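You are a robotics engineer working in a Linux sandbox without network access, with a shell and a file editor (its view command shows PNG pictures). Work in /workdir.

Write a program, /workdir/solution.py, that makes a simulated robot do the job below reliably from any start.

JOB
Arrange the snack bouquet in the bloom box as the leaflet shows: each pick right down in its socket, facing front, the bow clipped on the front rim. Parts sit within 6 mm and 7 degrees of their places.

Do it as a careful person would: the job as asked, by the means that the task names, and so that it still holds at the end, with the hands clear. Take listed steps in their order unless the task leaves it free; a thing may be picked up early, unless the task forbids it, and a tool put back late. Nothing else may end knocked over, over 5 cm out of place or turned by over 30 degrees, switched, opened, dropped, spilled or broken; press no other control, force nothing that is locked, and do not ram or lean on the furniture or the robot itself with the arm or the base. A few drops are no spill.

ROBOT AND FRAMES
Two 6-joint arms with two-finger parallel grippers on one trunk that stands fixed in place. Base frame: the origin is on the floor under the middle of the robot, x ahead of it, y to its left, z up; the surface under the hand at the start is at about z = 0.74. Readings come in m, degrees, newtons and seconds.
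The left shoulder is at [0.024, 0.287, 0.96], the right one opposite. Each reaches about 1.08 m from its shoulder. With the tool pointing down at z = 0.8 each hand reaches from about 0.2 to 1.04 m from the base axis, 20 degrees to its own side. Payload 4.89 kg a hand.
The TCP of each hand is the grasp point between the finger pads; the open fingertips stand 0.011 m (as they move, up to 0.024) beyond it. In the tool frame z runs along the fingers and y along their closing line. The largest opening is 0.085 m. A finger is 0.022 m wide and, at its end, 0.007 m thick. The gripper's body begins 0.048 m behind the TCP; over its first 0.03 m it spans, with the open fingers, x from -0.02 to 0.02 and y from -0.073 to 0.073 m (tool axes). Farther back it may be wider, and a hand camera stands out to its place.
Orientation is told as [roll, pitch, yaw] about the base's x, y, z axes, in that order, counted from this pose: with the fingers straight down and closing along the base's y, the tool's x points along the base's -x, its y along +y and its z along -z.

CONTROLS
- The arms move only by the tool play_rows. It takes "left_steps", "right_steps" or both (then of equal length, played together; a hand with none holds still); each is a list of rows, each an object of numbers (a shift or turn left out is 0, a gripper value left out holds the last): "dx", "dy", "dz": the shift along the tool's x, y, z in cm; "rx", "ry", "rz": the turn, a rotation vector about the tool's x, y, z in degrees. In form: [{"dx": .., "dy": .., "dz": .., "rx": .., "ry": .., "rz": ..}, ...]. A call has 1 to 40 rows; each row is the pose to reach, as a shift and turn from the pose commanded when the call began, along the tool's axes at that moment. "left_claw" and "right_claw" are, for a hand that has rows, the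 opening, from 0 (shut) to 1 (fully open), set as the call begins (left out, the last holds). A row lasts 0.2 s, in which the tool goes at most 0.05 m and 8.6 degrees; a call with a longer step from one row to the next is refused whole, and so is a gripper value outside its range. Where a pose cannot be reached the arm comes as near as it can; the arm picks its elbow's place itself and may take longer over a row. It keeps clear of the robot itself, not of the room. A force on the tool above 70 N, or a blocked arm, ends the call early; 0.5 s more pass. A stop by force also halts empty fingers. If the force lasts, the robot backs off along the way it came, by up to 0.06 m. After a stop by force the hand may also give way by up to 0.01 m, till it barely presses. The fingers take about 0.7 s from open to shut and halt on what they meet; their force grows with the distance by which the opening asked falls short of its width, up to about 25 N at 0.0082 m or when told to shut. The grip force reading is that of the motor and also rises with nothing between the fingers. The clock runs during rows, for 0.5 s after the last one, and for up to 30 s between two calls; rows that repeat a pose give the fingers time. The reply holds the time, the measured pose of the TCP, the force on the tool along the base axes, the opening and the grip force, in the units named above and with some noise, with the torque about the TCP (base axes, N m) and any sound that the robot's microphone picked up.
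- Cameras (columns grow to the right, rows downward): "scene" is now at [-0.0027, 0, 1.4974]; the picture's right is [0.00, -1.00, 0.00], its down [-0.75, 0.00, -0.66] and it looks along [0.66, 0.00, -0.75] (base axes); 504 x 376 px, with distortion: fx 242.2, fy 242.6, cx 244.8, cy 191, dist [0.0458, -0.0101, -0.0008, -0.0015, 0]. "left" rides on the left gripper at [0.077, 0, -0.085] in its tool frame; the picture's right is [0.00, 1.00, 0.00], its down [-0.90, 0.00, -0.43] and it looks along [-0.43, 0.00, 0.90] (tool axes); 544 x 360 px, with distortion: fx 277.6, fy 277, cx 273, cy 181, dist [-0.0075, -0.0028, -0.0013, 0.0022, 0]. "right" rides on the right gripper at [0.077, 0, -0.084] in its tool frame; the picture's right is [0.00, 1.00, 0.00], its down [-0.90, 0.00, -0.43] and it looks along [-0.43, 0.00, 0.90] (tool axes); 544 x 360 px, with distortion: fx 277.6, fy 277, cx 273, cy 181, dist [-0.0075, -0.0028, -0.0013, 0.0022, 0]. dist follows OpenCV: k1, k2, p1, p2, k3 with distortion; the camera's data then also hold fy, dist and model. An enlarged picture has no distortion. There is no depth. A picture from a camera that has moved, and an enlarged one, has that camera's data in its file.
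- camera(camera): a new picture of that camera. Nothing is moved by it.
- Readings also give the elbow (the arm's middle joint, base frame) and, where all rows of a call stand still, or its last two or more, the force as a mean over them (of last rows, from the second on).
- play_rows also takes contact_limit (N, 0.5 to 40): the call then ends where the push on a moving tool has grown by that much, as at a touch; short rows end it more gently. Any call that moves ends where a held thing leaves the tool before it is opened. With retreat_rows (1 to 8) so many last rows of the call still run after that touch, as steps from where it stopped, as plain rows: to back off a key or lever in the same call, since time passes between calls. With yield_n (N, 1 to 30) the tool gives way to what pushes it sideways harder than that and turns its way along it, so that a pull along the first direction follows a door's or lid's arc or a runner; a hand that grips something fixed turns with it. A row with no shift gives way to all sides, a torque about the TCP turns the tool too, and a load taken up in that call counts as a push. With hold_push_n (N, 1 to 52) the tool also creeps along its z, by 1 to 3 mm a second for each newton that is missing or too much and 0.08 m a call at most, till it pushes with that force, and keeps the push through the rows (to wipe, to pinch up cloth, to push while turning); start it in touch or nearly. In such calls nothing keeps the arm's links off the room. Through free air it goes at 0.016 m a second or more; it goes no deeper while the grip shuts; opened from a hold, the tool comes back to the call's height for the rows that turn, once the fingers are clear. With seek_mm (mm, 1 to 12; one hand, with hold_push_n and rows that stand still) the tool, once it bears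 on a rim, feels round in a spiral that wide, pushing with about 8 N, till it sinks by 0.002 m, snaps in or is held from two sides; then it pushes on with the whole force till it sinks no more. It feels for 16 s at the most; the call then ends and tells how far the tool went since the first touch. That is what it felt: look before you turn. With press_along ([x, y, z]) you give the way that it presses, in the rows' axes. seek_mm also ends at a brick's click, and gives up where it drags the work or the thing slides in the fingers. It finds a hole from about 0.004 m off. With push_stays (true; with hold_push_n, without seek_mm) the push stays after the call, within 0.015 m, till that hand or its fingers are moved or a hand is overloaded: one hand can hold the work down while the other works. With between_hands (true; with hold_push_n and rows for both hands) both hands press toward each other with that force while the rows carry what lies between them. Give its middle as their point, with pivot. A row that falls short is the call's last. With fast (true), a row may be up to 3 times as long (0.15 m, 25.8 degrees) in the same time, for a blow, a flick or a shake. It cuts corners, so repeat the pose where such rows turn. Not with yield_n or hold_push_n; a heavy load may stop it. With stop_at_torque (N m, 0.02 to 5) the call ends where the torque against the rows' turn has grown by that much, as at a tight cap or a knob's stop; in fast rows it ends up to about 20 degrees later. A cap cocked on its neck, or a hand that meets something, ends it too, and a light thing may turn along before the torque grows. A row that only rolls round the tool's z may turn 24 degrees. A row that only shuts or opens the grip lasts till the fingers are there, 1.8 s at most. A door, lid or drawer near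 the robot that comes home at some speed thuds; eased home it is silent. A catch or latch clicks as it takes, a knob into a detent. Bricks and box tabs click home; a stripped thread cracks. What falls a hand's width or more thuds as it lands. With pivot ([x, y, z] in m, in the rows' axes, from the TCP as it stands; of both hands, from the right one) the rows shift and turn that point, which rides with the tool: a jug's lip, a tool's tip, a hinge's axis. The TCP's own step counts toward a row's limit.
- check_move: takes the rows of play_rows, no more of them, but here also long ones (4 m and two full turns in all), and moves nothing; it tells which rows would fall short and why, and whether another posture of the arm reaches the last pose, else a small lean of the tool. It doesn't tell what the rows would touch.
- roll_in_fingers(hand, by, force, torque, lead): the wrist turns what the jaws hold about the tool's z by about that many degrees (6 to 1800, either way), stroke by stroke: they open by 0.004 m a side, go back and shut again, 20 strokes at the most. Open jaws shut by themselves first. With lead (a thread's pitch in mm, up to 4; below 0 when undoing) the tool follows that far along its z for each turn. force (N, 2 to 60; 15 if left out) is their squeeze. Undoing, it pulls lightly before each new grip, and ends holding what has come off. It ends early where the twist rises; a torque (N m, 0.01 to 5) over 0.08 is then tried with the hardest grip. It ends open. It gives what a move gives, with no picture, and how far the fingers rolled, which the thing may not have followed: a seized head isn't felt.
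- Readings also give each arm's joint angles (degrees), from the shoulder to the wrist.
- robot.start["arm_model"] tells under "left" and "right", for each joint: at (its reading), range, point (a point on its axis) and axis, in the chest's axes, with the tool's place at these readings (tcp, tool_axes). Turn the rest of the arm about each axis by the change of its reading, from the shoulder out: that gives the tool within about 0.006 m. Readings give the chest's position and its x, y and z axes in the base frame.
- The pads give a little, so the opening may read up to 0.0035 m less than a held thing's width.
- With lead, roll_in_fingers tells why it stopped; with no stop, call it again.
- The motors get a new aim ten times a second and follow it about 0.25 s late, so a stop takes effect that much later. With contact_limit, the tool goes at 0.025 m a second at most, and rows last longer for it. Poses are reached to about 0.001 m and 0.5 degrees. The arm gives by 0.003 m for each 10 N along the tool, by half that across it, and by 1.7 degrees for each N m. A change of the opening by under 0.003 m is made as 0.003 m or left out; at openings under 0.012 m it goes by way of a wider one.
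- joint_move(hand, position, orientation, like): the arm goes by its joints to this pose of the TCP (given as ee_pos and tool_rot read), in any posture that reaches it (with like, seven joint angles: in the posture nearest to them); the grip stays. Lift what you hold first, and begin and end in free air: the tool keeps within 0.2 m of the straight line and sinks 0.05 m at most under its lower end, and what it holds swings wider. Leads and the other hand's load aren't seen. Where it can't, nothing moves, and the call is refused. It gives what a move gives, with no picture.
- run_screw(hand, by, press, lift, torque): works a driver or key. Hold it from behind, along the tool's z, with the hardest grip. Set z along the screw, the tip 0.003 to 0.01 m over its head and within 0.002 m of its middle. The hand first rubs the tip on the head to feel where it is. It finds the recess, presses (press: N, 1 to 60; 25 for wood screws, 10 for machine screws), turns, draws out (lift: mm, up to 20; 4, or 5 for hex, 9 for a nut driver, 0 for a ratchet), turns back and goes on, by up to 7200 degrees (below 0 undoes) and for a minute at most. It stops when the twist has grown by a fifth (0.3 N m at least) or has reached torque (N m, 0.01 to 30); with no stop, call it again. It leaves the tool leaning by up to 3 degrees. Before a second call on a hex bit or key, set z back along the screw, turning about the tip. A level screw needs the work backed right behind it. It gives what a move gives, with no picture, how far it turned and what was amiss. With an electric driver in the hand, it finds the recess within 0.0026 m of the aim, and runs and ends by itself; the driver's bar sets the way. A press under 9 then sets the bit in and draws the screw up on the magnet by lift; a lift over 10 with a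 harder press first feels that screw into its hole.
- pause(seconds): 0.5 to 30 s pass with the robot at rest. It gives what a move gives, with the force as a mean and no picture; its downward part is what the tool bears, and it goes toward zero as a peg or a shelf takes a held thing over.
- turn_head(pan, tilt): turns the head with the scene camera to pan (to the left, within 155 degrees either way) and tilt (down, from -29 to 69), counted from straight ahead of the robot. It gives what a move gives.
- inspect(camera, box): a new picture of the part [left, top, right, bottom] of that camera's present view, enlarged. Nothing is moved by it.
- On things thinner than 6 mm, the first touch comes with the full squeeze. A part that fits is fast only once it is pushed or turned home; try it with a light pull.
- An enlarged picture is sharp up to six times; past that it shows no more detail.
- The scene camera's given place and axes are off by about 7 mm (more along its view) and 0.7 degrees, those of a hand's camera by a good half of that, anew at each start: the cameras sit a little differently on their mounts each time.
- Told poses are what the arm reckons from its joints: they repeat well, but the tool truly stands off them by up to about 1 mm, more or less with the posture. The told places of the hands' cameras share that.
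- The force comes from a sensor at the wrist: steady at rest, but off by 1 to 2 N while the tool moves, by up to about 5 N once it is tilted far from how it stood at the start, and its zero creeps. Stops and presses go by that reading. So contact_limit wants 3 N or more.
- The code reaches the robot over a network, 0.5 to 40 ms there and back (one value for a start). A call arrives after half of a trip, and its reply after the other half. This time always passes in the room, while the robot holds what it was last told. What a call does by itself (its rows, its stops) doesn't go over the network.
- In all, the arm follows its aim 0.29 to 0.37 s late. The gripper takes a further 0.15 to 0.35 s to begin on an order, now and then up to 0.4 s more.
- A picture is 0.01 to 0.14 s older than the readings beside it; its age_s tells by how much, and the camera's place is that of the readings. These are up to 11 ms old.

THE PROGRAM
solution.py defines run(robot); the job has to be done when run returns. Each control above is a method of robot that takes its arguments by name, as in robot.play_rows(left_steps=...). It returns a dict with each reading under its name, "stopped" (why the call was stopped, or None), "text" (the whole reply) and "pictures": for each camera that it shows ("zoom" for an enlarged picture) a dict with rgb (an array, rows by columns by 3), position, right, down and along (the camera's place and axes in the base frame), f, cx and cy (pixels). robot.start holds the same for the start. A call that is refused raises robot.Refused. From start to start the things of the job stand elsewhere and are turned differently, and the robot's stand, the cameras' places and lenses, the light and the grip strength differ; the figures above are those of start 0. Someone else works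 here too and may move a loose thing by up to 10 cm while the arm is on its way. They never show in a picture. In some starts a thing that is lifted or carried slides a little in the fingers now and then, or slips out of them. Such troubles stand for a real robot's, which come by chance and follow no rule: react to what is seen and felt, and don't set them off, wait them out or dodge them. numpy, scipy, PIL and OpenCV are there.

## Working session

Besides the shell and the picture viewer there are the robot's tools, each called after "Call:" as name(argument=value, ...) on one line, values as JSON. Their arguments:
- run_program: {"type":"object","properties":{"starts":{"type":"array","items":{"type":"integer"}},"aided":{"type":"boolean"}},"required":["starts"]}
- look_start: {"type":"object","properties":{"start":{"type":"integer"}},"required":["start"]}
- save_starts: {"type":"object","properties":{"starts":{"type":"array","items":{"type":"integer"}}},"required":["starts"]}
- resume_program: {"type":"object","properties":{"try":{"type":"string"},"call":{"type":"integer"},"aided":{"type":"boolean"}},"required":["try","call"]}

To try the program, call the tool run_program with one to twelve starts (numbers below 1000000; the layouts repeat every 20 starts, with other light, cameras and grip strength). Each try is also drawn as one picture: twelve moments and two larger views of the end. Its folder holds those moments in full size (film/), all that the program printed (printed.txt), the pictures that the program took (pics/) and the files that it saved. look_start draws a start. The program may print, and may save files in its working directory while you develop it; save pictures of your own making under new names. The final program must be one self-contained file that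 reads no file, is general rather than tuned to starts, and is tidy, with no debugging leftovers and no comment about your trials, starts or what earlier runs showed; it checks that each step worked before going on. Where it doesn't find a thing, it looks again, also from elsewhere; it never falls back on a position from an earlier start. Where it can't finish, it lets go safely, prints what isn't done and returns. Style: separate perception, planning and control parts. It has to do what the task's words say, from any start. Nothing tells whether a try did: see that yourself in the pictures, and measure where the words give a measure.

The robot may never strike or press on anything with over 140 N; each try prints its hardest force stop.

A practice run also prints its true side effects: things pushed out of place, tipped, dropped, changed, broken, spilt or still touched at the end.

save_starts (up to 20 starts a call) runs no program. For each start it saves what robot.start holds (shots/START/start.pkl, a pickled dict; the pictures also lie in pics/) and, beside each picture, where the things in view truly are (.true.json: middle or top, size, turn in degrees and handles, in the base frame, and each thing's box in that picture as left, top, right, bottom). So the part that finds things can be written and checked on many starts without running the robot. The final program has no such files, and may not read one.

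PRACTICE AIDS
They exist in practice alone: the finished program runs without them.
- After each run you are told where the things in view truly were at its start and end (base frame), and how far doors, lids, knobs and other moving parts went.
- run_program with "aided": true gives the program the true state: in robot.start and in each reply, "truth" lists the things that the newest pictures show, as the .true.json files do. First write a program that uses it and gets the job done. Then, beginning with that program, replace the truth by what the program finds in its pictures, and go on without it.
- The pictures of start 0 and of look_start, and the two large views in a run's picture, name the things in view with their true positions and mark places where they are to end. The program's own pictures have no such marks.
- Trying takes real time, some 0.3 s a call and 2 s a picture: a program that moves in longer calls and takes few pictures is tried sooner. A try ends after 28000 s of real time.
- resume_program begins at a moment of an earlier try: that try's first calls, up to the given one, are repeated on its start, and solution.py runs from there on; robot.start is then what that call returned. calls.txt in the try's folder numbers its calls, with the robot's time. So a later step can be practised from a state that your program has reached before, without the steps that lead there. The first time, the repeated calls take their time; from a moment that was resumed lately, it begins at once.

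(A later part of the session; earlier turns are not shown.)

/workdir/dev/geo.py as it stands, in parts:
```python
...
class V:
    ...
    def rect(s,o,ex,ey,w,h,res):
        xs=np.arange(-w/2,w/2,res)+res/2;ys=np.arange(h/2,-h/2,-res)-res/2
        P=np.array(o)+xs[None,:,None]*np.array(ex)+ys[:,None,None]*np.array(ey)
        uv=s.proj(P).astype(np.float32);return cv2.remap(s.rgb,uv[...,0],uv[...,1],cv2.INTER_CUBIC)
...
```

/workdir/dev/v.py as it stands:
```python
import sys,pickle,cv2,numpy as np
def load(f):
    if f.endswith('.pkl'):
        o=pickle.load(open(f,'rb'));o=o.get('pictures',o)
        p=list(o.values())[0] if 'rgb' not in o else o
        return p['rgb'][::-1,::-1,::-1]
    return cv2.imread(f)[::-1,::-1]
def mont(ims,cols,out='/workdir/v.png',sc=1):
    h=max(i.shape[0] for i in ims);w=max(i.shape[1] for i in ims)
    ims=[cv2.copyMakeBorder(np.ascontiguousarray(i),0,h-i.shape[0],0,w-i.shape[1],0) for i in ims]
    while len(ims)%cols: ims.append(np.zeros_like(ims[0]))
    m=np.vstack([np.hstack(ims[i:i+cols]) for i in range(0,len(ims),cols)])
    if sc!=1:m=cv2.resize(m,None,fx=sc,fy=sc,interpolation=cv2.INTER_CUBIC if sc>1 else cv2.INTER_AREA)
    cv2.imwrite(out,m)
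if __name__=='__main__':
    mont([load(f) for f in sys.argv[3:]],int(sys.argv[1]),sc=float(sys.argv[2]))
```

Call:
run_program(starts=[0,3,6,8,9,11,12,14,16,19], aided=true)

```text
start 0: the program ran to its end; ended at 54 s after 29 calls; force stops 0; side effects: none; picture: runs/008_start0/film.png
truly, at the start (base frame, m): bloom box middle [0.691, -0.006, 0.774], turned 39.0 degrees; pink daisy pick middle [0.834, -0.244, 0.801], turned -31.0 degrees; white daisy pick middle [0.783, -0.143, 0.801], turned -31.0 degrees; white daisy pick middle [0.865, -0.192, 0.801], turned -31.0 degrees; pink daisy pick middle [0.814, -0.092, 0.801], turned -31.0 degrees; owl pick middle [0.848, -0.035, 0.828], turned -31.0 degrees; greeting pick middle [0.899, -0.136, 0.823], turned -31.0 degrees; owl pick middle [0.93, -0.085, 0.828], turned -31.0 degrees; coconut pick middle [0.422, 0.168, 0.837], turned -73.0 degrees; wafer pick middle [0.479, 0.186, 0.848], turned -73.0 degrees; wafer pick middle [0.507, 0.094, 0.848], turned -73.0 degrees; coconut pick middle [0.437, 0.039, 0.763], turned 55.0 degrees; money pick middle [0.54, 0.205, 0.874], turned -73.0 degrees; money pick middle [0.569, 0.113, 0.874], turned -73.0 degrees; money pick middle [0.597, 0.223, 0.874], turned -73.0 degrees; clip-on bow middle [0.752, -0.193, 0.786], turned -31.0 degrees
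truly, at the end (base frame, m): bloom box middle [0.691, -0.006, 0.774], turned 39.0 degrees; pink daisy pick middle [0.834, -0.244, 0.801], turned -31.0 degrees; white daisy pick middle [0.783, -0.143, 0.801], turned -31.0 degrees; white daisy pick middle [0.865, -0.192, 0.801], turned -31.0 degrees; pink daisy pick middle [0.814, -0.092, 0.801], turned -31.0 degrees; owl pick middle [0.848, -0.035, 0.828], turned -31.0 degrees; greeting pick middle [0.899, -0.136, 0.823], turned -31.0 degrees; owl pick middle [0.93, -0.085, 0.828], turned -31.0 degrees; coconut pick middle [0.422, 0.168, 0.837], turned -73.0 degrees; wafer pick middle [0.479, 0.186, 0.848], turned -73.0 degrees; wafer pick middle [0.507, 0.094, 0.848], turned -73.0 degrees; coconut pick middle [0.437, 0.039, 0.763], turned 55.0 degrees; money pick middle [0.54, 0.205, 0.874], turned -73.0 degrees; money pick middle [0.569, 0.113, 0.874], turned -73.0 degrees; money pick middle [0.597, 0.223, 0.874], turned -73.0 degrees; clip-on bow middle [0.752, -0.193, 0.786], turned -31.0 degrees

start 3: the program ran to its end; ended at 63 s after 37 calls; force stops 0; side effects: none; picture: runs/008_start3/film.png
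truly, at the start (base frame, m): bloom box middle [0.668, -0.049, 0.774], turned -117.0 degrees; pink daisy pick middle [0.584, -0.402, 0.801], turned -98.0 degrees; white daisy pick middle [0.657, -0.316, 0.801], turned -98.0 degrees; white daisy pick middle [0.644, -0.411, 0.801], turned -98.0 degrees; pink daisy pick middle [0.71, -0.335, 0.762], turned -124.0 degrees; owl pick middle [0.782, -0.333, 0.828], turned -98.0 degrees; greeting pick middle [0.709, -0.42, 0.823], turned -98.0 degrees; owl pick middle [0.768, -0.428, 0.828], turned -98.0 degrees; coconut pick middle [0.538, 0.271, 0.757], turned 147.0 degrees; wafer pick middle [0.574, 0.226, 0.848], turned -86.0 degrees; wafer pick middle [0.58, 0.13, 0.848], turned -86.0 degrees; coconut pick middle [0.521, 0.126, 0.837], turned -86.0 degrees; money pick middle [0.638, 0.23, 0.874], turned -86.0 degrees; money pick middle [0.644, 0.134, 0.874], turned -86.0 degrees; money pick middle [0.698, 0.234, 0.874], turned -86.0 degrees; clip-on bow middle [0.599, -0.307, 0.786], turned -98.0 degrees
truly, at the end (base frame, m): bloom box middle [0.668, -0.049, 0.774], turned -117.0 degrees; pink daisy pick middle [0.584, -0.402, 0.801], turned -98.0 degrees; white daisy pick middle [0.657, -0.316, 0.801], turned -98.0 degrees; white daisy pick middle [0.644, -0.411, 0.801], turned -98.0 degrees; pink daisy pick middle [0.71, -0.335, 0.762], turned -124.0 degrees; owl pick middle [0.782, -0.333, 0.828], turned -98.0 degrees; greeting pick middle [0.709, -0.42, 0.823], turned -98.0 degrees; owl pick middle [0.768, -0.428, 0.828], turned -98.0 degrees; coconut pick middle [0.538, 0.271, 0.757], turned 147.0 degrees; wafer pick middle [0.574, 0.226, 0.848], turned -86.0 degrees; wafer pick middle [0.58, 0.13,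 0.848], turned -86.0 degrees; coconut pick middle [0.521, 0.126, 0.837], turned -86.0 degrees; money pick middle [0.638, 0.23, 0.874], turned -86.0 degrees; money pick middle [0.644, 0.134, 0.874], turned -86.0 degrees; money pick middle [0.698, 0.234, 0.874], turned -86.0 degrees; clip-on bow middle [0.599, -0.307, 0.786], turned -98.0 degrees

start 6: the program ran to its end; ended at 55 s after 31 calls; force stops 0; side effects: none; picture: runs/008_start6/film.png
truly, at the start (base frame, m): bloom box middle [0.655, -0.036, 0.774], turned -16.0 degrees; pink daisy pick middle [0.604, -0.315, 0.749], turned -144.0 degrees; white daisy pick middle [0.669, -0.199, 0.801], turned -78.0 degrees; white daisy pick middle [0.688, -0.293, 0.801], turned -78.0 degrees; pink daisy pick middle [0.728, -0.187, 0.801], turned -78.0 degrees; owl pick middle [0.792, -0.173, 0.828], turned -78.0 degrees; greeting pick middle [0.753, -0.279, 0.823], turned -78.0 degrees; owl pick middle [0.811, -0.267, 0.828], turned -78.0 degrees; coconut pick middle [0.461, 0.229, 0.837], turned -60.0 degrees; wafer pick middle [0.513, 0.259, 0.848], turned -60.0 degrees; wafer pick middle [0.561, 0.176, 0.848], turned -60.0 degrees; coconut pick middle [0.509, 0.146, 0.837], turned -60.0 degrees; money pick middle [0.568, 0.291, 0.874], turned -60.0 degrees; money pick middle [0.616, 0.207, 0.874], turned -60.0 degrees; money pick middle [0.62, 0.321, 0.874], turned -60.0 degrees; clip-on bow middle [0.611, -0.211, 0.786], turned -78.0 degrees
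truly, at the end (base frame, m): bloom box middle [0.655, -0.036, 0.774], turned -16.0 degrees; pink daisy pick middle [0.604, -0.315, 0.749], turned -144.0 degrees; white daisy pick middle [0.669, -0.199, 0.801], turned -78.0 degrees; white daisy pick middle [0.688, -0.293, 0.801], turned -78.0 degrees; pink daisy pick middle [0.728, -0.187, 0.801], turned -78.0 degrees; owl pick middle [0.792, -0.173, 0.828], turned -78.0 degrees; greeting pick middle [0.753, -0.279, 0.823], turned -78.0 degrees; owl pick middle [0.811, -0.267, 0.828], turned -78.0 degrees; coconut pick middle [0.461, 0.229, 0.837], turned -60.0 degrees; wafer pick middle [0.513, 0.259, 0.848], turned -60.0 degrees; wafer pick middle [0.561, 0.176, 0.848], turned -60.0 degrees; coconut pick middle [0.509, 0.146, 0.837], turned -60.0 degrees; money pick middle [0.568, 0.291, 0.874], turned -60.0 degrees; money pick middle [0.616, 0.207, 0.874], turned -60.0 degrees; money pick middle [0.62, 0.321, 0.874], turned -60.0 degrees; clip-on bow middle [0.611, -0.211, 0.786], turned -78.0 degrees

start 8: the program ran to its end; ended at 53 s after 31 calls; force stops 0; side effects: none; picture: runs/008_start8/film.png
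truly, at the start (base frame, m): bloom box middle [0.608, -0.002, 0.774], turned -122.0 degrees; pink daisy pick middle [0.559, -0.347, 0.801], turned -76.0 degrees; white daisy pick middle [0.594, -0.24, 0.801], turned -76.0 degrees; white daisy pick middle [0.618, -0.333, 0.801], turned -76.0 degrees; pink daisy pick middle [0.653, -0.225, 0.801], turned -76.0 degrees; owl pick middle [0.717, -0.21, 0.828], turned -76.0 degrees; greeting pick middle [0.681, -0.317, 0.823], turned -76.0 degrees; owl pick middle [0.74, -0.303, 0.828], turned -76.0 degrees; coconut pick middle [0.484, 0.298, 0.753], turned 58.0 degrees; wafer pick middle [0.61, 0.294, 0.848], turned -74.0 degrees; wafer pick middle [0.637, 0.201, 0.848], turned -74.0 degrees; coconut pick middle [0.58, 0.185, 0.837], turned -74.0 degrees; money pick middle [0.672, 0.311, 0.874], turned -74.0 degrees; money pick middle [0.699, 0.219, 0.874], turned -74.0 degrees; money pick middle [0.729, 0.328, 0.874], turned -74.0 degrees; clip-on bow middle [0.538, -0.254, 0.786], turned -76.0 degrees
truly, at the end (base frame, m): bloom box middle [0.608, -0.002, 0.774], turned -122.0 degrees; pink daisy pick middle [0.559, -0.347, 0.801], turned -76.0 degrees; white daisy pick middle [0.594, -0.24, 0.801], turned -76.0 degrees; white daisy pick middle [0.618, -0.333, 0.801], turned -76.0 degrees; pink daisy pick middle [0.653, -0.225, 0.801], turned -76.0 degrees; owl pick middle [0.717, -0.21, 0.828], turned -76.0 degrees; greeting pick middle [0.681, -0.317, 0.823], turned -76.0 degrees; owl pick middle [0.74, -0.303, 0.828], turned -76.0 degrees; coconut pick middle [0.484, 0.298, 0.753], turned 58.0 degrees; wafer pick middle [0.61, 0.294, 0.848], turned -74.0 degrees; wafer pick middle [0.637, 0.201, 0.848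], turned -74.0 degrees; coconut pick middle [0.58, 0.185, 0.837], turned -74.0 degrees; money pick middle [0.672, 0.311, 0.874], turned -74.0 degrees; money pick middle [0.699, 0.219, 0.874], turned -74.0 degrees; money pick middle [0.729, 0.328, 0.874], turned -74.0 degrees; clip-on bow middle [0.538, -0.254, 0.786], turned -76.0 degrees

start 9: the program ran to its end; ended at 74 s after 41 calls; force stops 0; side effects: none; picture: runs/008_start9/film.png
truly, at the start (base frame, m): bloom box middle [0.692, -0.078, 0.774], turned -137.0 degrees; pink daisy pick middle [0.529, -0.372, 0.762], turned 102.0 degrees; white daisy pick middle [0.593, -0.303, 0.801], turned -100.0 degrees; white daisy pick middle [0.577, -0.397, 0.801], turned -100.0 degrees; pink daisy pick middle [0.631, -0.316, 0.762], turned 167.0 degrees; owl pick middle [0.717, -0.324, 0.828], turned -100.0 degrees; greeting pick middle [0.641, -0.409, 0.823], turned -100.0 degrees; owl pick middle [0.7, -0.419, 0.828], turned -100.0 degrees; coconut pick middle [0.587, 0.211, 0.754], turned 42.0 degrees; wafer pick middle [0.703, 0.202, 0.848], turned -97.0 degrees; wafer pick middle [0.691, 0.106, 0.848], turned -97.0 degrees; coconut pick middle [0.632, 0.114, 0.837], turned -97.0 degrees; money pick middle [0.766, 0.194, 0.874], turned -97.0 degrees; money pick middle [0.755, 0.099, 0.874], turned -97.0 degrees; money pick middle [0.826, 0.187, 0.874], turned -97.0 degrees; clip-on bow middle [0.536, -0.292, 0.786], turned -100.0 degrees
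truly, at the end (base frame, m): bloom box middle [0.692, -0.078, 0.774], turned -137.0 degrees; pink daisy pick middle [0.529, -0.372, 0.762], turned 102.0 degrees; white daisy pick middle [0.593, -0.303, 0.801], turned -100.0 degrees; white daisy pick middle [0.577, -0.397, 0.801], turned -100.0 degrees; pink daisy pick middle [0.631, -0.316, 0.762], turned 167.0 degrees; owl pick middle [0.717, -0.324, 0.828], turned -100.0 degrees; greeting pick middle [0.641, -0.409, 0.823], turned -100.0 degrees; owl pick middle [0.7, -0.419, 0.828], turned -100.0 degrees; coconut pick middle [0.587, 0.211, 0.754], turned 42.0 degrees; wafer pick middle [0.703, 0.202, 0.848], turned -97.0 degrees; wafer pick middle [0.691, 0.106, 0.848], turned -97.0 degrees; coconut pick middle [0.632, 0.114, 0.837], turned -97.0 degrees; money pick middle [0.766, 0.194, 0.874], turned -97.0 degrees; money pick middle [0.755, 0.099, 0.874], turned -97.0 degrees; money pick middle [0.826, 0.187, 0.874], turned -97.0 degrees; clip-on bow middle [0.536, -0.292, 0.786], turned -100.0 degrees

start 11: the program ran to its end; ended at 55 s after 31 calls; force stops 0; side effects: none; picture: runs/008_start11/film.png
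truly, at the start (base frame, m): bloom box middle [0.604, -0.064, 0.774], turned -38.0 degrees; pink daisy pick middle [0.568, -0.462, 0.801], turned -64.0 degrees; white daisy pick middle [0.575, -0.351, 0.771], turned -46.0 degrees; white daisy pick middle [0.622, -0.436, 0.801], turned -64.0 degrees; pink daisy pick middle [0.633, -0.323, 0.801], turned -64.0 degrees; owl pick middle [0.692, -0.294, 0.828], turned -64.0 degrees; greeting pick middle [0.681, -0.406, 0.823], turned -64.0 degrees; owl pick middle [0.734, -0.38, 0.828], turned -64.0 degrees; coconut pick middle [0.573, 0.222, 0.837], turned -99.0 degrees; wafer pick middle [0.632, 0.213, 0.848], turned -99.0 degrees; wafer pick middle [0.617, 0.118, 0.848], turned -99.0 degrees; coconut pick middle [0.558, 0.127, 0.837], turned -99.0 degrees; money pick middle [0.695, 0.203, 0.874], turned -99.0 degrees; money pick middle [0.68, 0.108, 0.874], turned -99.0 degrees; money pick middle [0.754, 0.193, 0.874], turned -99.0 degrees; clip-on bow middle [0.526, -0.376, 0.786], turned -64.0 degrees
truly, at the end (base frame, m): bloom box middle [0.604, -0.064, 0.774], turned -38.0 degrees; pink daisy pick middle [0.568, -0.462, 0.801], turned -64.0 degrees; white daisy pick middle [0.575, -0.351, 0.771], turned -46.0 degrees; white daisy pick middle [0.622, -0.436, 0.801], turned -64.0 degrees; pink daisy pick middle [0.633, -0.323, 0.801], turned -64.0 degrees; owl pick middle [0.692, -0.294, 0.828], turned -64.0 degrees; greeting pick middle [0.681, -0.406, 0.823], turned -64.0 degrees; owl pick middle [0.734, -0.38, 0.828], turned -64.0 degrees; coconut pick middle [0.573, 0.222, 0.837], turned -99.0 degrees; wafer pick middle [0.632, 0.213, 0.848], turned -99.0 degrees; wafer pick middle [0.617, 0.118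, 0.848], turned -99.0 degrees; coconut pick middle [0.558, 0.127, 0.837], turned -99.0 degrees; money pick middle [0.695, 0.203, 0.874], turned -99.0 degrees; money pick middle [0.68, 0.108, 0.874], turned -99.0 degrees; money pick middle [0.754, 0.193, 0.874], turned -99.0 degrees; clip-on bow middle [0.526, -0.376, 0.786], turned -64.0 degrees

start 12: the program ran to its end; ended at 61 s after 37 calls; force stops 0; side effects: none; picture: runs/008_start12/film.png
truly, at the start (base frame, m): bloom box middle [0.571, -0.023, 0.774], turned 139.0 degrees; pink daisy pick middle [0.466, -0.261, 0.748], turned 172.0 degrees; white daisy pick middle [0.573, -0.191, 0.801], turned -98.0 degrees; white daisy pick middle [0.559, -0.286, 0.801], turned -98.0 degrees; pink daisy pick middle [0.632, -0.2, 0.801], turned -98.0 degrees; owl pick middle [0.697, -0.209, 0.828], turned -98.0 degrees; greeting pick middle [0.624, -0.295, 0.823], turned -98.0 degrees; owl pick middle [0.683, -0.304, 0.828], turned -98.0 degrees; coconut pick middle [0.501, 0.216, 0.761], turned 81.0 degrees; wafer pick middle [0.589, 0.243, 0.848], turned -88.0 degrees; wafer pick middle [0.592, 0.147, 0.848], turned -88.0 degrees; coconut pick middle [0.532, 0.145, 0.837], turned -88.0 degrees; money pick middle [0.653, 0.245, 0.874], turned -88.0 degrees; money pick middle [0.656, 0.149, 0.874], turned -88.0 degrees; money pick middle [0.713, 0.247, 0.874], turned -88.0 degrees; clip-on bow middle [0.515, -0.182, 0.786], turned -98.0 degrees
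truly, at the end (base frame, m): bloom box middle [0.571, -0.023, 0.774], turned 139.0 degrees; pink daisy pick middle [0.466, -0.261, 0.748], turned 172.0 degrees; white daisy pick middle [0.573, -0.191, 0.801], turned -98.0 degrees; white daisy pick middle [0.559, -0.286, 0.801], turned -98.0 degrees; pink daisy pick middle [0.632, -0.2, 0.801], turned -98.0 degrees; owl pick middle [0.697, -0.209, 0.828], turned -98.0 degrees; greeting pick middle [0.624, -0.295, 0.823], turned -98.0 degrees; owl pick middle [0.683, -0.304, 0.828], turned -98.0 degrees; coconut pick middle [0.501, 0.216, 0.761], turned 81.0 degrees; wafer pick middle [0.589, 0.243, 0.848], turned -88.0 degrees; wafer pick middle [0.592, 0.147, 0.848], turned -88.0 degrees; coconut pick middle [0.532, 0.145, 0.837], turned -88.0 degrees; money pick middle [0.653, 0.245, 0.874], turned -88.0 degrees; money pick middle [0.656, 0.149, 0.874], turned -88.0 degrees; money pick middle [0.713, 0.247, 0.874], turned -88.0 degrees; clip-on bow middle [0.515, -0.182, 0.786], turned -98.0 degrees

start 14: the program ran to its end; ended at 77 s after 43 calls; force stops 0; side effects: none; picture: runs/008_start14/film.png
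truly, at the start (base frame, m): bloom box middle [0.63, 0.051, 0.774], turned 66.0 degrees; pink daisy pick middle [0.612, -0.321, 0.801], turned -90.0 degrees; white daisy pick middle [0.672, -0.225, 0.801], turned -90.0 degrees; white daisy pick middle [0.65, -0.316, 0.762], turned -160.0 degrees; pink daisy pick middle [0.732, -0.225, 0.801], turned -90.0 degrees; owl pick middle [0.798, -0.225, 0.828], turned -90.0 degrees; greeting pick middle [0.738, -0.321, 0.823], turned -90.0 degrees; owl pick middle [0.797, -0.321, 0.828], turned -90.0 degrees; coconut pick middle [0.531, 0.386, 0.747], turned 21.0 degrees; wafer pick middle [0.64, 0.364, 0.848], turned -85.0 degrees; wafer pick middle [0.648, 0.268, 0.848], turned -85.0 degrees; coconut pick middle [0.59, 0.204, 0.747], turned -90.0 degrees; money pick middle [0.703, 0.369, 0.874], turned -85.0 degrees; money pick middle [0.712, 0.273, 0.874], turned -85.0 degrees; money pick middle [0.763, 0.374, 0.874], turned -85.0 degrees; clip-on bow middle [0.613, -0.225, 0.786], turned -90.0 degrees
truly, at the end (base frame, m): bloom box middle [0.63, 0.051, 0.774], turned 66.0 degrees; pink daisy pick middle [0.612, -0.321, 0.801], turned -90.0 degrees; white daisy pick middle [0.672, -0.225, 0.801], turned -90.0 degrees; white daisy pick middle [0.65, -0.316, 0.762], turned -160.0 degrees; pink daisy pick middle [0.732, -0.225, 0.801], turned -90.0 degrees; owl pick middle [0.798, -0.225, 0.828], turned -90.0 degrees; greeting pick middle [0.738, -0.321, 0.823], turned -90.0 degrees; owl pick middle [0.797, -0.321, 0.828], turned -90.0 degrees; coconut pick middle [0.531, 0.386, 0.747], turned 21.0 degrees; wafer pick middle [0.64, 0.364, 0.848], turned -85.0 degrees; wafer pick middle [0.648, 0.268, 0.848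], turned -85.0 degrees; coconut pick middle [0.59, 0.204, 0.747], turned -90.0 degrees; money pick middle [0.703, 0.369, 0.874], turned -85.0 degrees; money pick middle [0.712, 0.273, 0.874], turned -85.0 degrees; money pick middle [0.763, 0.374, 0.874], turned -85.0 degrees; clip-on bow middle [0.613, -0.225, 0.786], turned -90.0 degrees

start 16: the program ran to its end; ended at 60 s after 37 calls; force stops 0; side effects: none; picture: runs/008_start16/film.png
truly, at the start (base frame, m): bloom box middle [0.582, 0.036, 0.774], turned -18.0 degrees; pink daisy pick middle [0.446, -0.289, 0.801], turned -75.0 degrees; white daisy pick middle [0.479, -0.181, 0.801], turned -75.0 degrees; white daisy pick middle [0.504, -0.274, 0.801], turned -75.0 degrees; pink daisy pick middle [0.553, -0.161, 0.771], turned 112.0 degrees; owl pick middle [0.601, -0.148, 0.828], turned -75.0 degrees; greeting pick middle [0.568, -0.256, 0.823], turned -75.0 degrees; owl pick middle [0.626, -0.241, 0.828], turned -75.0 degrees; coconut pick middle [0.591, 0.324, 0.76], turned 133.0 degrees; wafer pick middle [0.576, 0.279, 0.848], turned -82.0 degrees; wafer pick middle [0.59, 0.184, 0.848], turned -82.0 degrees; coconut pick middle [0.531, 0.175, 0.837], turned -82.0 degrees; money pick middle [0.64, 0.288, 0.874], turned -82.0 degrees; money pick middle [0.653, 0.193, 0.874], turned -82.0 degrees; money pick middle [0.699, 0.296, 0.874], turned -82.0 degrees; clip-on bow middle [0.422, -0.196, 0.786], turned -75.0 degrees
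truly, at the end (base frame, m): bloom box middle [0.582, 0.036, 0.774], turned -18.0 degrees; pink daisy pick middle [0.446, -0.289, 0.801], turned -75.0 degrees; white daisy pick middle [0.479, -0.181, 0.801], turned -75.0 degrees; white daisy pick middle [0.504, -0.274, 0.801], turned -75.0 degrees; pink daisy pick middle [0.553, -0.161, 0.771], turned 112.0 degrees; owl pick middle [0.601, -0.148, 0.828], turned -75.0 degrees; greeting pick middle [0.568, -0.256, 0.823], turned -75.0 degrees; owl pick middle [0.626, -0.241, 0.828], turned -75.0 degrees; coconut pick middle [0.591, 0.324, 0.76], turned 133.0 degrees; wafer pick middle [0.576, 0.279, 0.848], turned -82.0 degrees; wafer pick middle [0.59, 0.184, 0.848], turned -82.0 degrees; coconut pick middle [0.531, 0.175, 0.837], turned -82.0 degrees; money pick middle [0.64, 0.288, 0.874], turned -82.0 degrees; money pick middle [0.653, 0.193, 0.874], turned -82.0 degrees; money pick middle [0.699, 0.296, 0.874], turned -82.0 degrees; clip-on bow middle [0.422, -0.196, 0.786], turned -75.0 degrees

start 19: the program ran to its end; ended at 50 s after 31 calls; force stops 0; side effects: none; picture: runs/008_start19/film.png
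truly, at the start (base frame, m): bloom box middle [0.561, 0.147, 0.774], turned 150.0 degrees; pink daisy pick middle [0.415, -0.165, 0.801], turned -95.0 degrees; white daisy pick middle [0.484, -0.074, 0.801], turned -95.0 degrees; white daisy pick middle [0.475, -0.17, 0.801], turned -95.0 degrees; pink daisy pick middle [0.543, -0.08, 0.801], turned -95.0 degrees; owl pick middle [0.609, -0.086, 0.828], turned -95.0 degrees; greeting pick middle [0.541, -0.176, 0.823], turned -95.0 degrees; owl pick middle [0.6, -0.181, 0.828], turned -95.0 degrees; coconut pick middle [0.516, 0.42, 0.837], turned -93.0 degrees; wafer pick middle [0.576, 0.418, 0.848], turned -93.0 degrees; wafer pick middle [0.571, 0.321, 0.848], turned -93.0 degrees; coconut pick middle [0.534, 0.379, 0.761], turned -79.0 degrees; money pick middle [0.64, 0.415, 0.874], turned -93.0 degrees; money pick middle [0.635, 0.319, 0.874], turned -93.0 degrees; money pick middle [0.7, 0.412, 0.874], turned -93.0 degrees; clip-on bow middle [0.425, -0.069, 0.786], turned -95.0 degrees
truly, at the end (base frame, m): bloom box middle [0.561, 0.147, 0.774], turned 150.0 degrees; pink daisy pick middle [0.415, -0.165, 0.801], turned -95.0 degrees; white daisy pick middle [0.484, -0.074, 0.801], turned -95.0 degrees; white daisy pick middle [0.475, -0.17, 0.801], turned -95.0 degrees; pink daisy pick middle [0.543, -0.08, 0.801], turned -95.0 degrees; owl pick middle [0.609, -0.086, 0.828], turned -95.0 degrees; greeting pick middle [0.541, -0.176, 0.823], turned -95.0 degrees; owl pick middle [0.6, -0.181, 0.828], turned -95.0 degrees; coconut pick middle [0.516, 0.42, 0.837], turned -93.0 degrees; wafer pick middle [0.576, 0.418, 0.848], turned -93.0 degrees; wafer pick middle [0.571, 0.321, 0.848], turned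 -93.0 degrees; coconut pick middle [0.534, 0.379, 0.761], turned -79.0 degrees; money pick middle [0.64, 0.415, 0.874], turned -93.0 degrees; money pick middle [0.635, 0.319, 0.874], turned -93.0 degrees; money pick middle [0.7, 0.412, 0.874], turned -93.0 degrees; clip-on bow middle [0.425, -0.069, 0.786], turned -95.0 degrees
```

```bash
cd /workdir
python3 -c "
import sys,glob;sys.path.insert(0,'dev')
from v import *
fs=[]
for d in sorted(glob.glob('runs/00[78]_start*')):
    for i in range(3):
        f=sorted(glob.glob(d+'/loose%d_*.pkl'%i))
        if f:fs.append((d.split('start')[1],f[min(1,len(f)-1)]))
ims=[]
for s,f in fs:
    im=np.ascontiguousarray(load(f)[20:340,92:452]);cv2.putText(im,s,(5,25),0,.8,(0,0,255),2);ims.append(im)
print(len(ims));mont(ims,6,sc=.78)
"
```

```text
22
```

View /workdir/v.png

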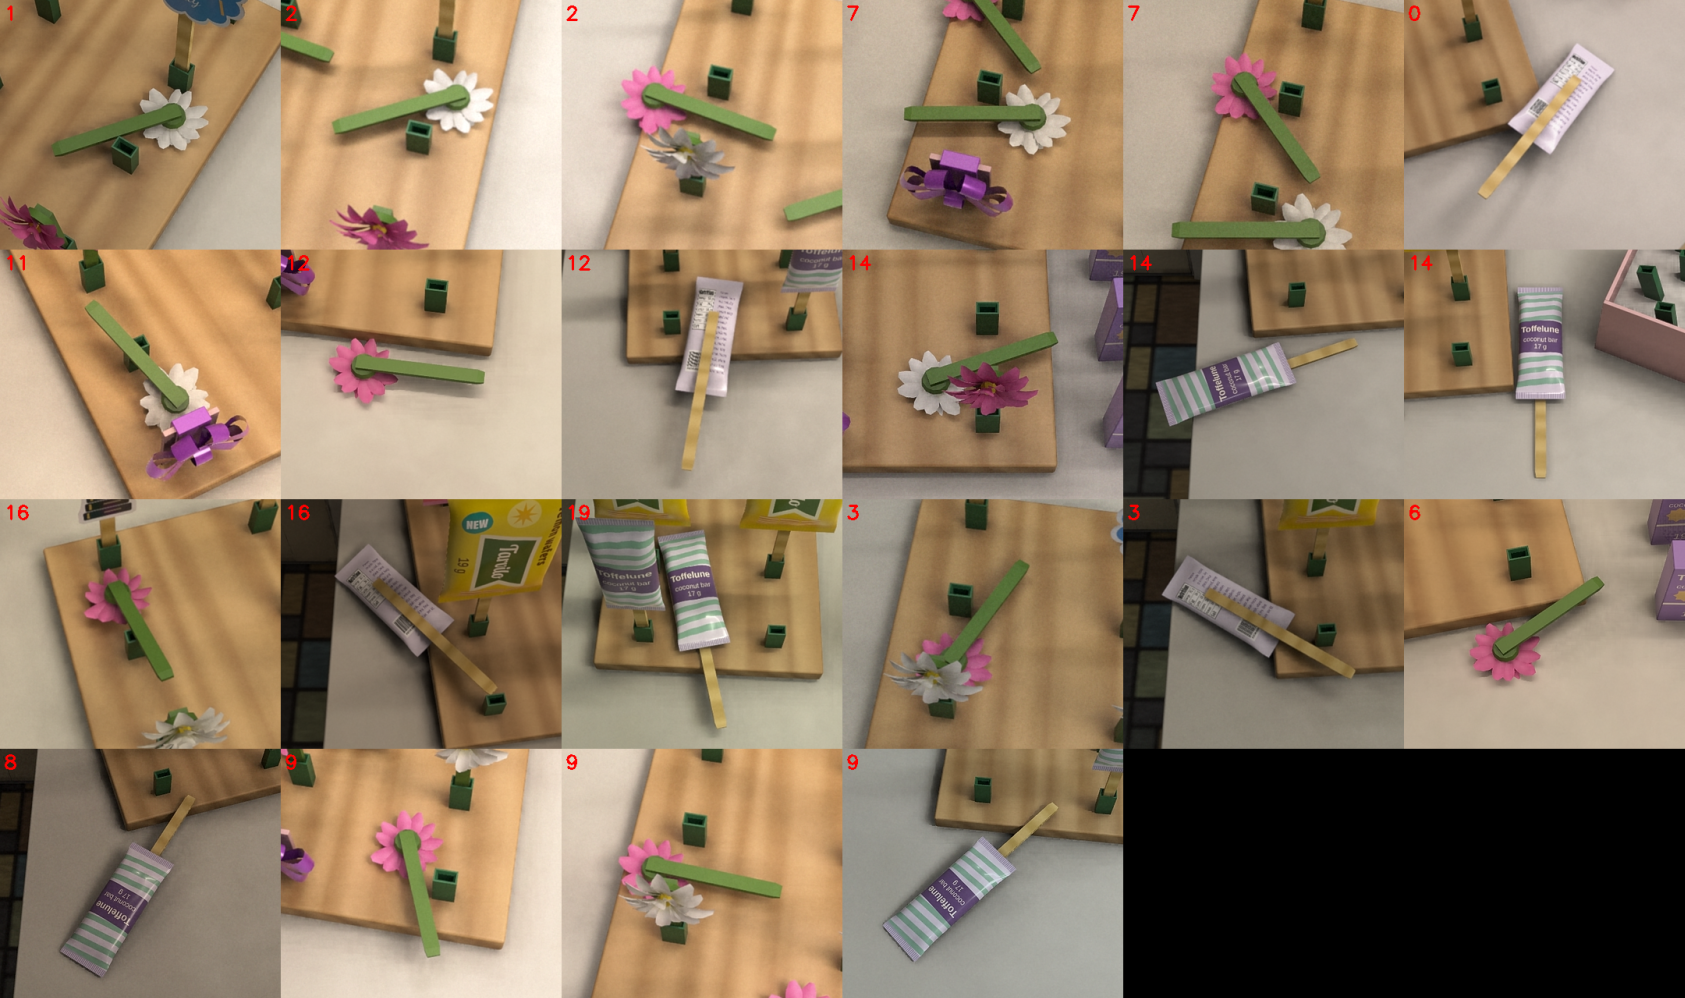

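```bash
cd /workdir; python3 -c "
import sys,glob;sys.path.insert(0,'dev')
from v import *
from geo import *
ims=[]
for d in sorted(glob.glob('runs/00[78]_start*')):
    if '007' in d and d[-1] in '036':continue
    v=V(d+'/scene.pkl');im=np.ascontiguousarray(v.rect([.75,0,.745],[0,-1,0],[1,0,0],1.3,1.1,.004)[:,:,::-1]);cv2.putText(im,d.split('start')[1],(5,25),0,.8,(0,0,255),2);ims.append(im)
ims.append(cv2.resize(load('runs/008_start9/scenez.pkl')[::-1,::-1],(325,243)))
mont(ims,5)
"
```

```text
(no output)
```

View /workdir/v.png

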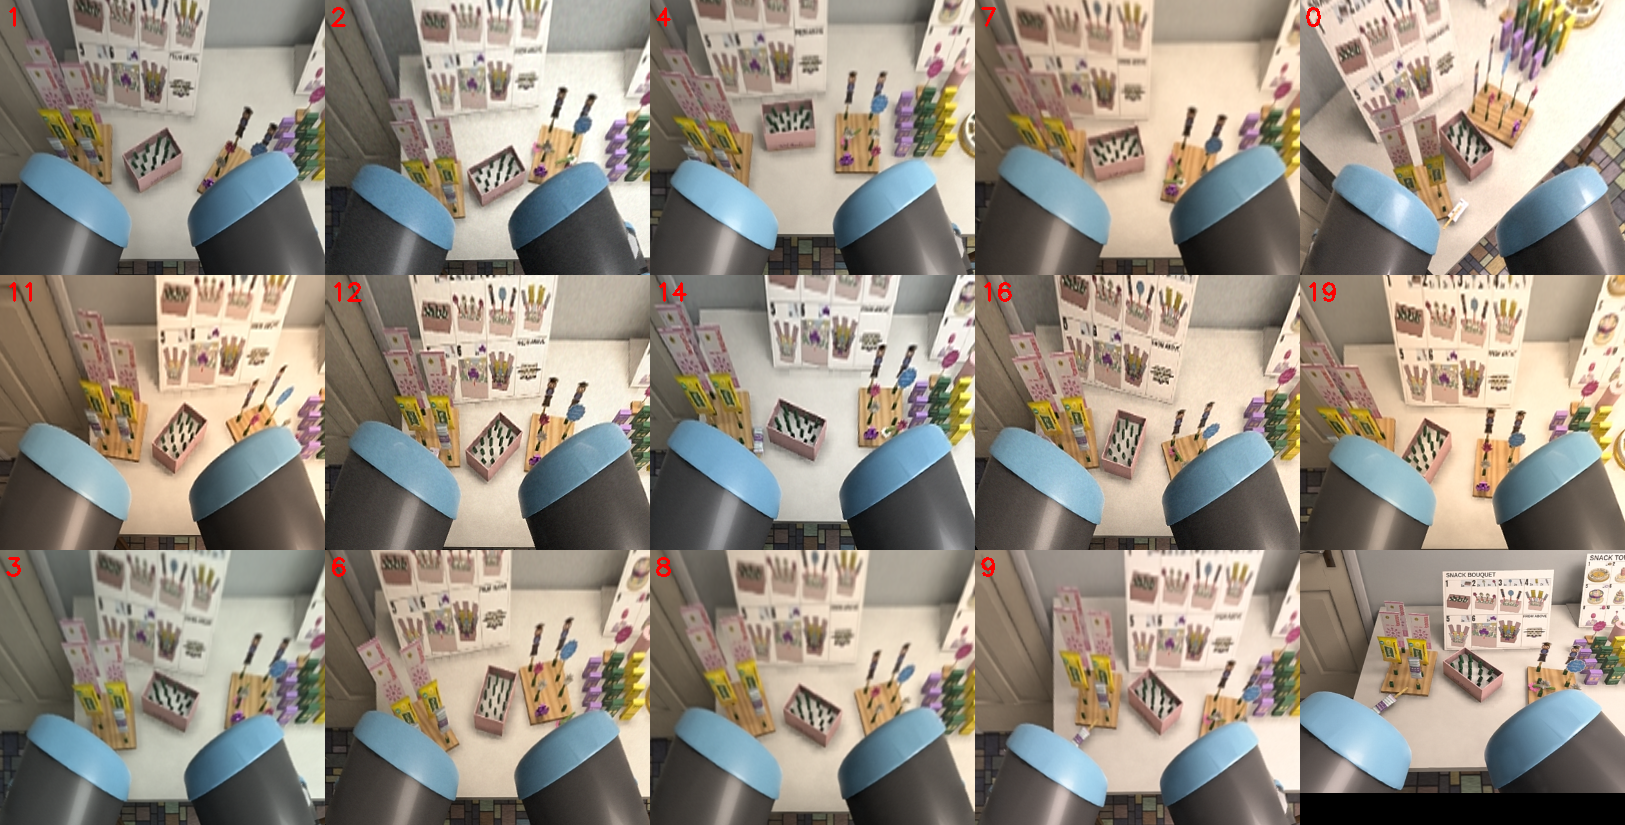

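```bash
cd /workdir; cat > dev/chroma.py <<'E'
import sys,glob;sys.path.insert(0,'dev')
from v import *
from geo import *
def white(rgb):
    p=cv2.GaussianBlur(rgb.astype(np.float32),(0,0),1.5)[::3,::3].reshape(-1,3)+8
    a=np.log(p[:,0]/p[:,1]);b=np.log(p[:,2]/p[:,1]);ok=(abs(a)<.2)&(abs(b)<.22)&(p[:,1]>70)&(p.max(1)<258)
    p=p[ok];p=p[p[:,1]>np.percentile(p[:,1],40)];return np.median(p,0)
ims=[]
for d in ['007_start1','007_start2','007_start7','008_start11','008_start14','008_start16','008_start19','008_start8']:
    im=np.zeros((400,400,3),np.uint8)+255;out=[]
    for f in sorted(glob.glob('runs/'+d+'/*.pkl')):
        if 'scene' in f:continue
        rgb=V(f).rgb;w=white(rgb);out.append('%d/%.2f/%.2f'%(w[1],np.log(w[0]/w[1]),np.log(w[2]/w[1])))
        p=(cv2.GaussianBlur(rgb.astype(np.float32),(0,0),1)[::2,::2].reshape(-1,3)+8)/w;p=p[p.max(1)>.2]
        a=np.log(p[:,0]/p[:,1]);b=np.log(p[:,2]/p[:,1])
        im[np.clip((170-b*160).astype(int),0,399),np.clip((160+a*160).astype(int),0,399)]=np.clip(p[:,::-1]*200,0,255)
    for k in np.arange(-1.5,1.6,.25):
        cv2.line(im,(int(160+k*160),0),(int(160+k*160),399),(0,0,0) if k==0 else (200,200,200));cv2.line(im,(0,int(170-k*160)),(399,int(170-k*160)),(0,0,0) if k==0 else (200,200,200))
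    ims.append(im);print(d,' '.join(out))
mont(ims,4)
E
python3 dev/chroma.py
```

```text
007_start1 158/0.06/-0.08 174/0.06/-0.07 202/0.05/-0.09 196/0.05/-0.09 167/0.05/-0.09 148/0.06/-0.08 152/0.06/-0.08 143/0.06/-0.07 160/0.05/-0.10 173/0.06/-0.10 190/0.05/-0.09
007_start2 188/0.05/-0.09 201/0.06/-0.09 235/0.05/-0.06 239/0.05/-0.06 217/0.05/-0.07 222/0.08/-0.07 226/0.06/-0.07 222/0.06/-0.07 155/0.06/-0.09 176/0.06/-0.09 159/0.06/-0.09 225/0.05/-0.06 220/0.05/-0.05 224/0.05/-0.06
007_start7 222/0.07/-0.09 200/0.06/-0.09 193/0.08/-0.11 183/0.07/-0.11 183/0.08/-0.11 198/0.08/-0.11 181/0.08/-0.11 186/0.08/-0.11 162/0.06/-0.10 182/0.06/-0.09 171/0.05/-0.09 201/0.08/-0.11 204/0.07/-0.11 208/0.07/-0.11
008_start11 220/0.10/-0.12 179/0.11/-0.12 219/0.10/-0.13 210/0.11/-0.13 214/0.11/-0.13 163/0.11/-0.12 174/0.11/-0.12 155/0.10/-0.12 201/0.10/-0.14 206/0.11/-0.13 224/0.10/-0.13
008_start14 220/0.05/-0.07 196/0.05/-0.07 183/0.05/-0.05 155/0.06/-0.05 173/0.05/-0.05 171/0.05/-0.07 169/0.04/-0.07 151/0.05/-0.08 201/0.05/-0.07 185/0.05/-0.07 170/0.05/-0.07 180/0.05/-0.08 181/0.05/-0.07 182/0.05/-0.07 170/0.06/-0.05 181/0.06/-0.05 183/0.06/-0.05
008_start16 161/0.10/-0.13 166/0.10/-0.13 191/0.07/-0.14 183/0.07/-0.14 173/0.07/-0.14 151/0.10/-0.13 130/0.11/-0.13 129/0.11/-0.14 148/0.10/-0.14 144/0.10/-0.13 158/0.10/-0.13 178/0.07/-0.14 206/0.07/-0.14 191/0.07/-0.14
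008_start19 218/0.04/-0.13 190/0.04/-0.13 167/0.02/-0.13 179/0.03/-0.13 171/0.02/-0.14 169/0.03/-0.14 171/0.04/-0.13 169/0.03/-0.13 212/0.04/-0.12 225/0.04/-0.12 220/0.04/-0.11
008_start8 159/0.10/-0.11 147/0.10/-0.11 140/0.09/-0.12 138/0.09/-0.12 127/0.10/-0.12 132/0.10/-0.12 146/0.09/-0.11 152/0.10/-0.11 200/0.03/-0.05 195/0.03/-0.04 204/0.03/-0.04
```

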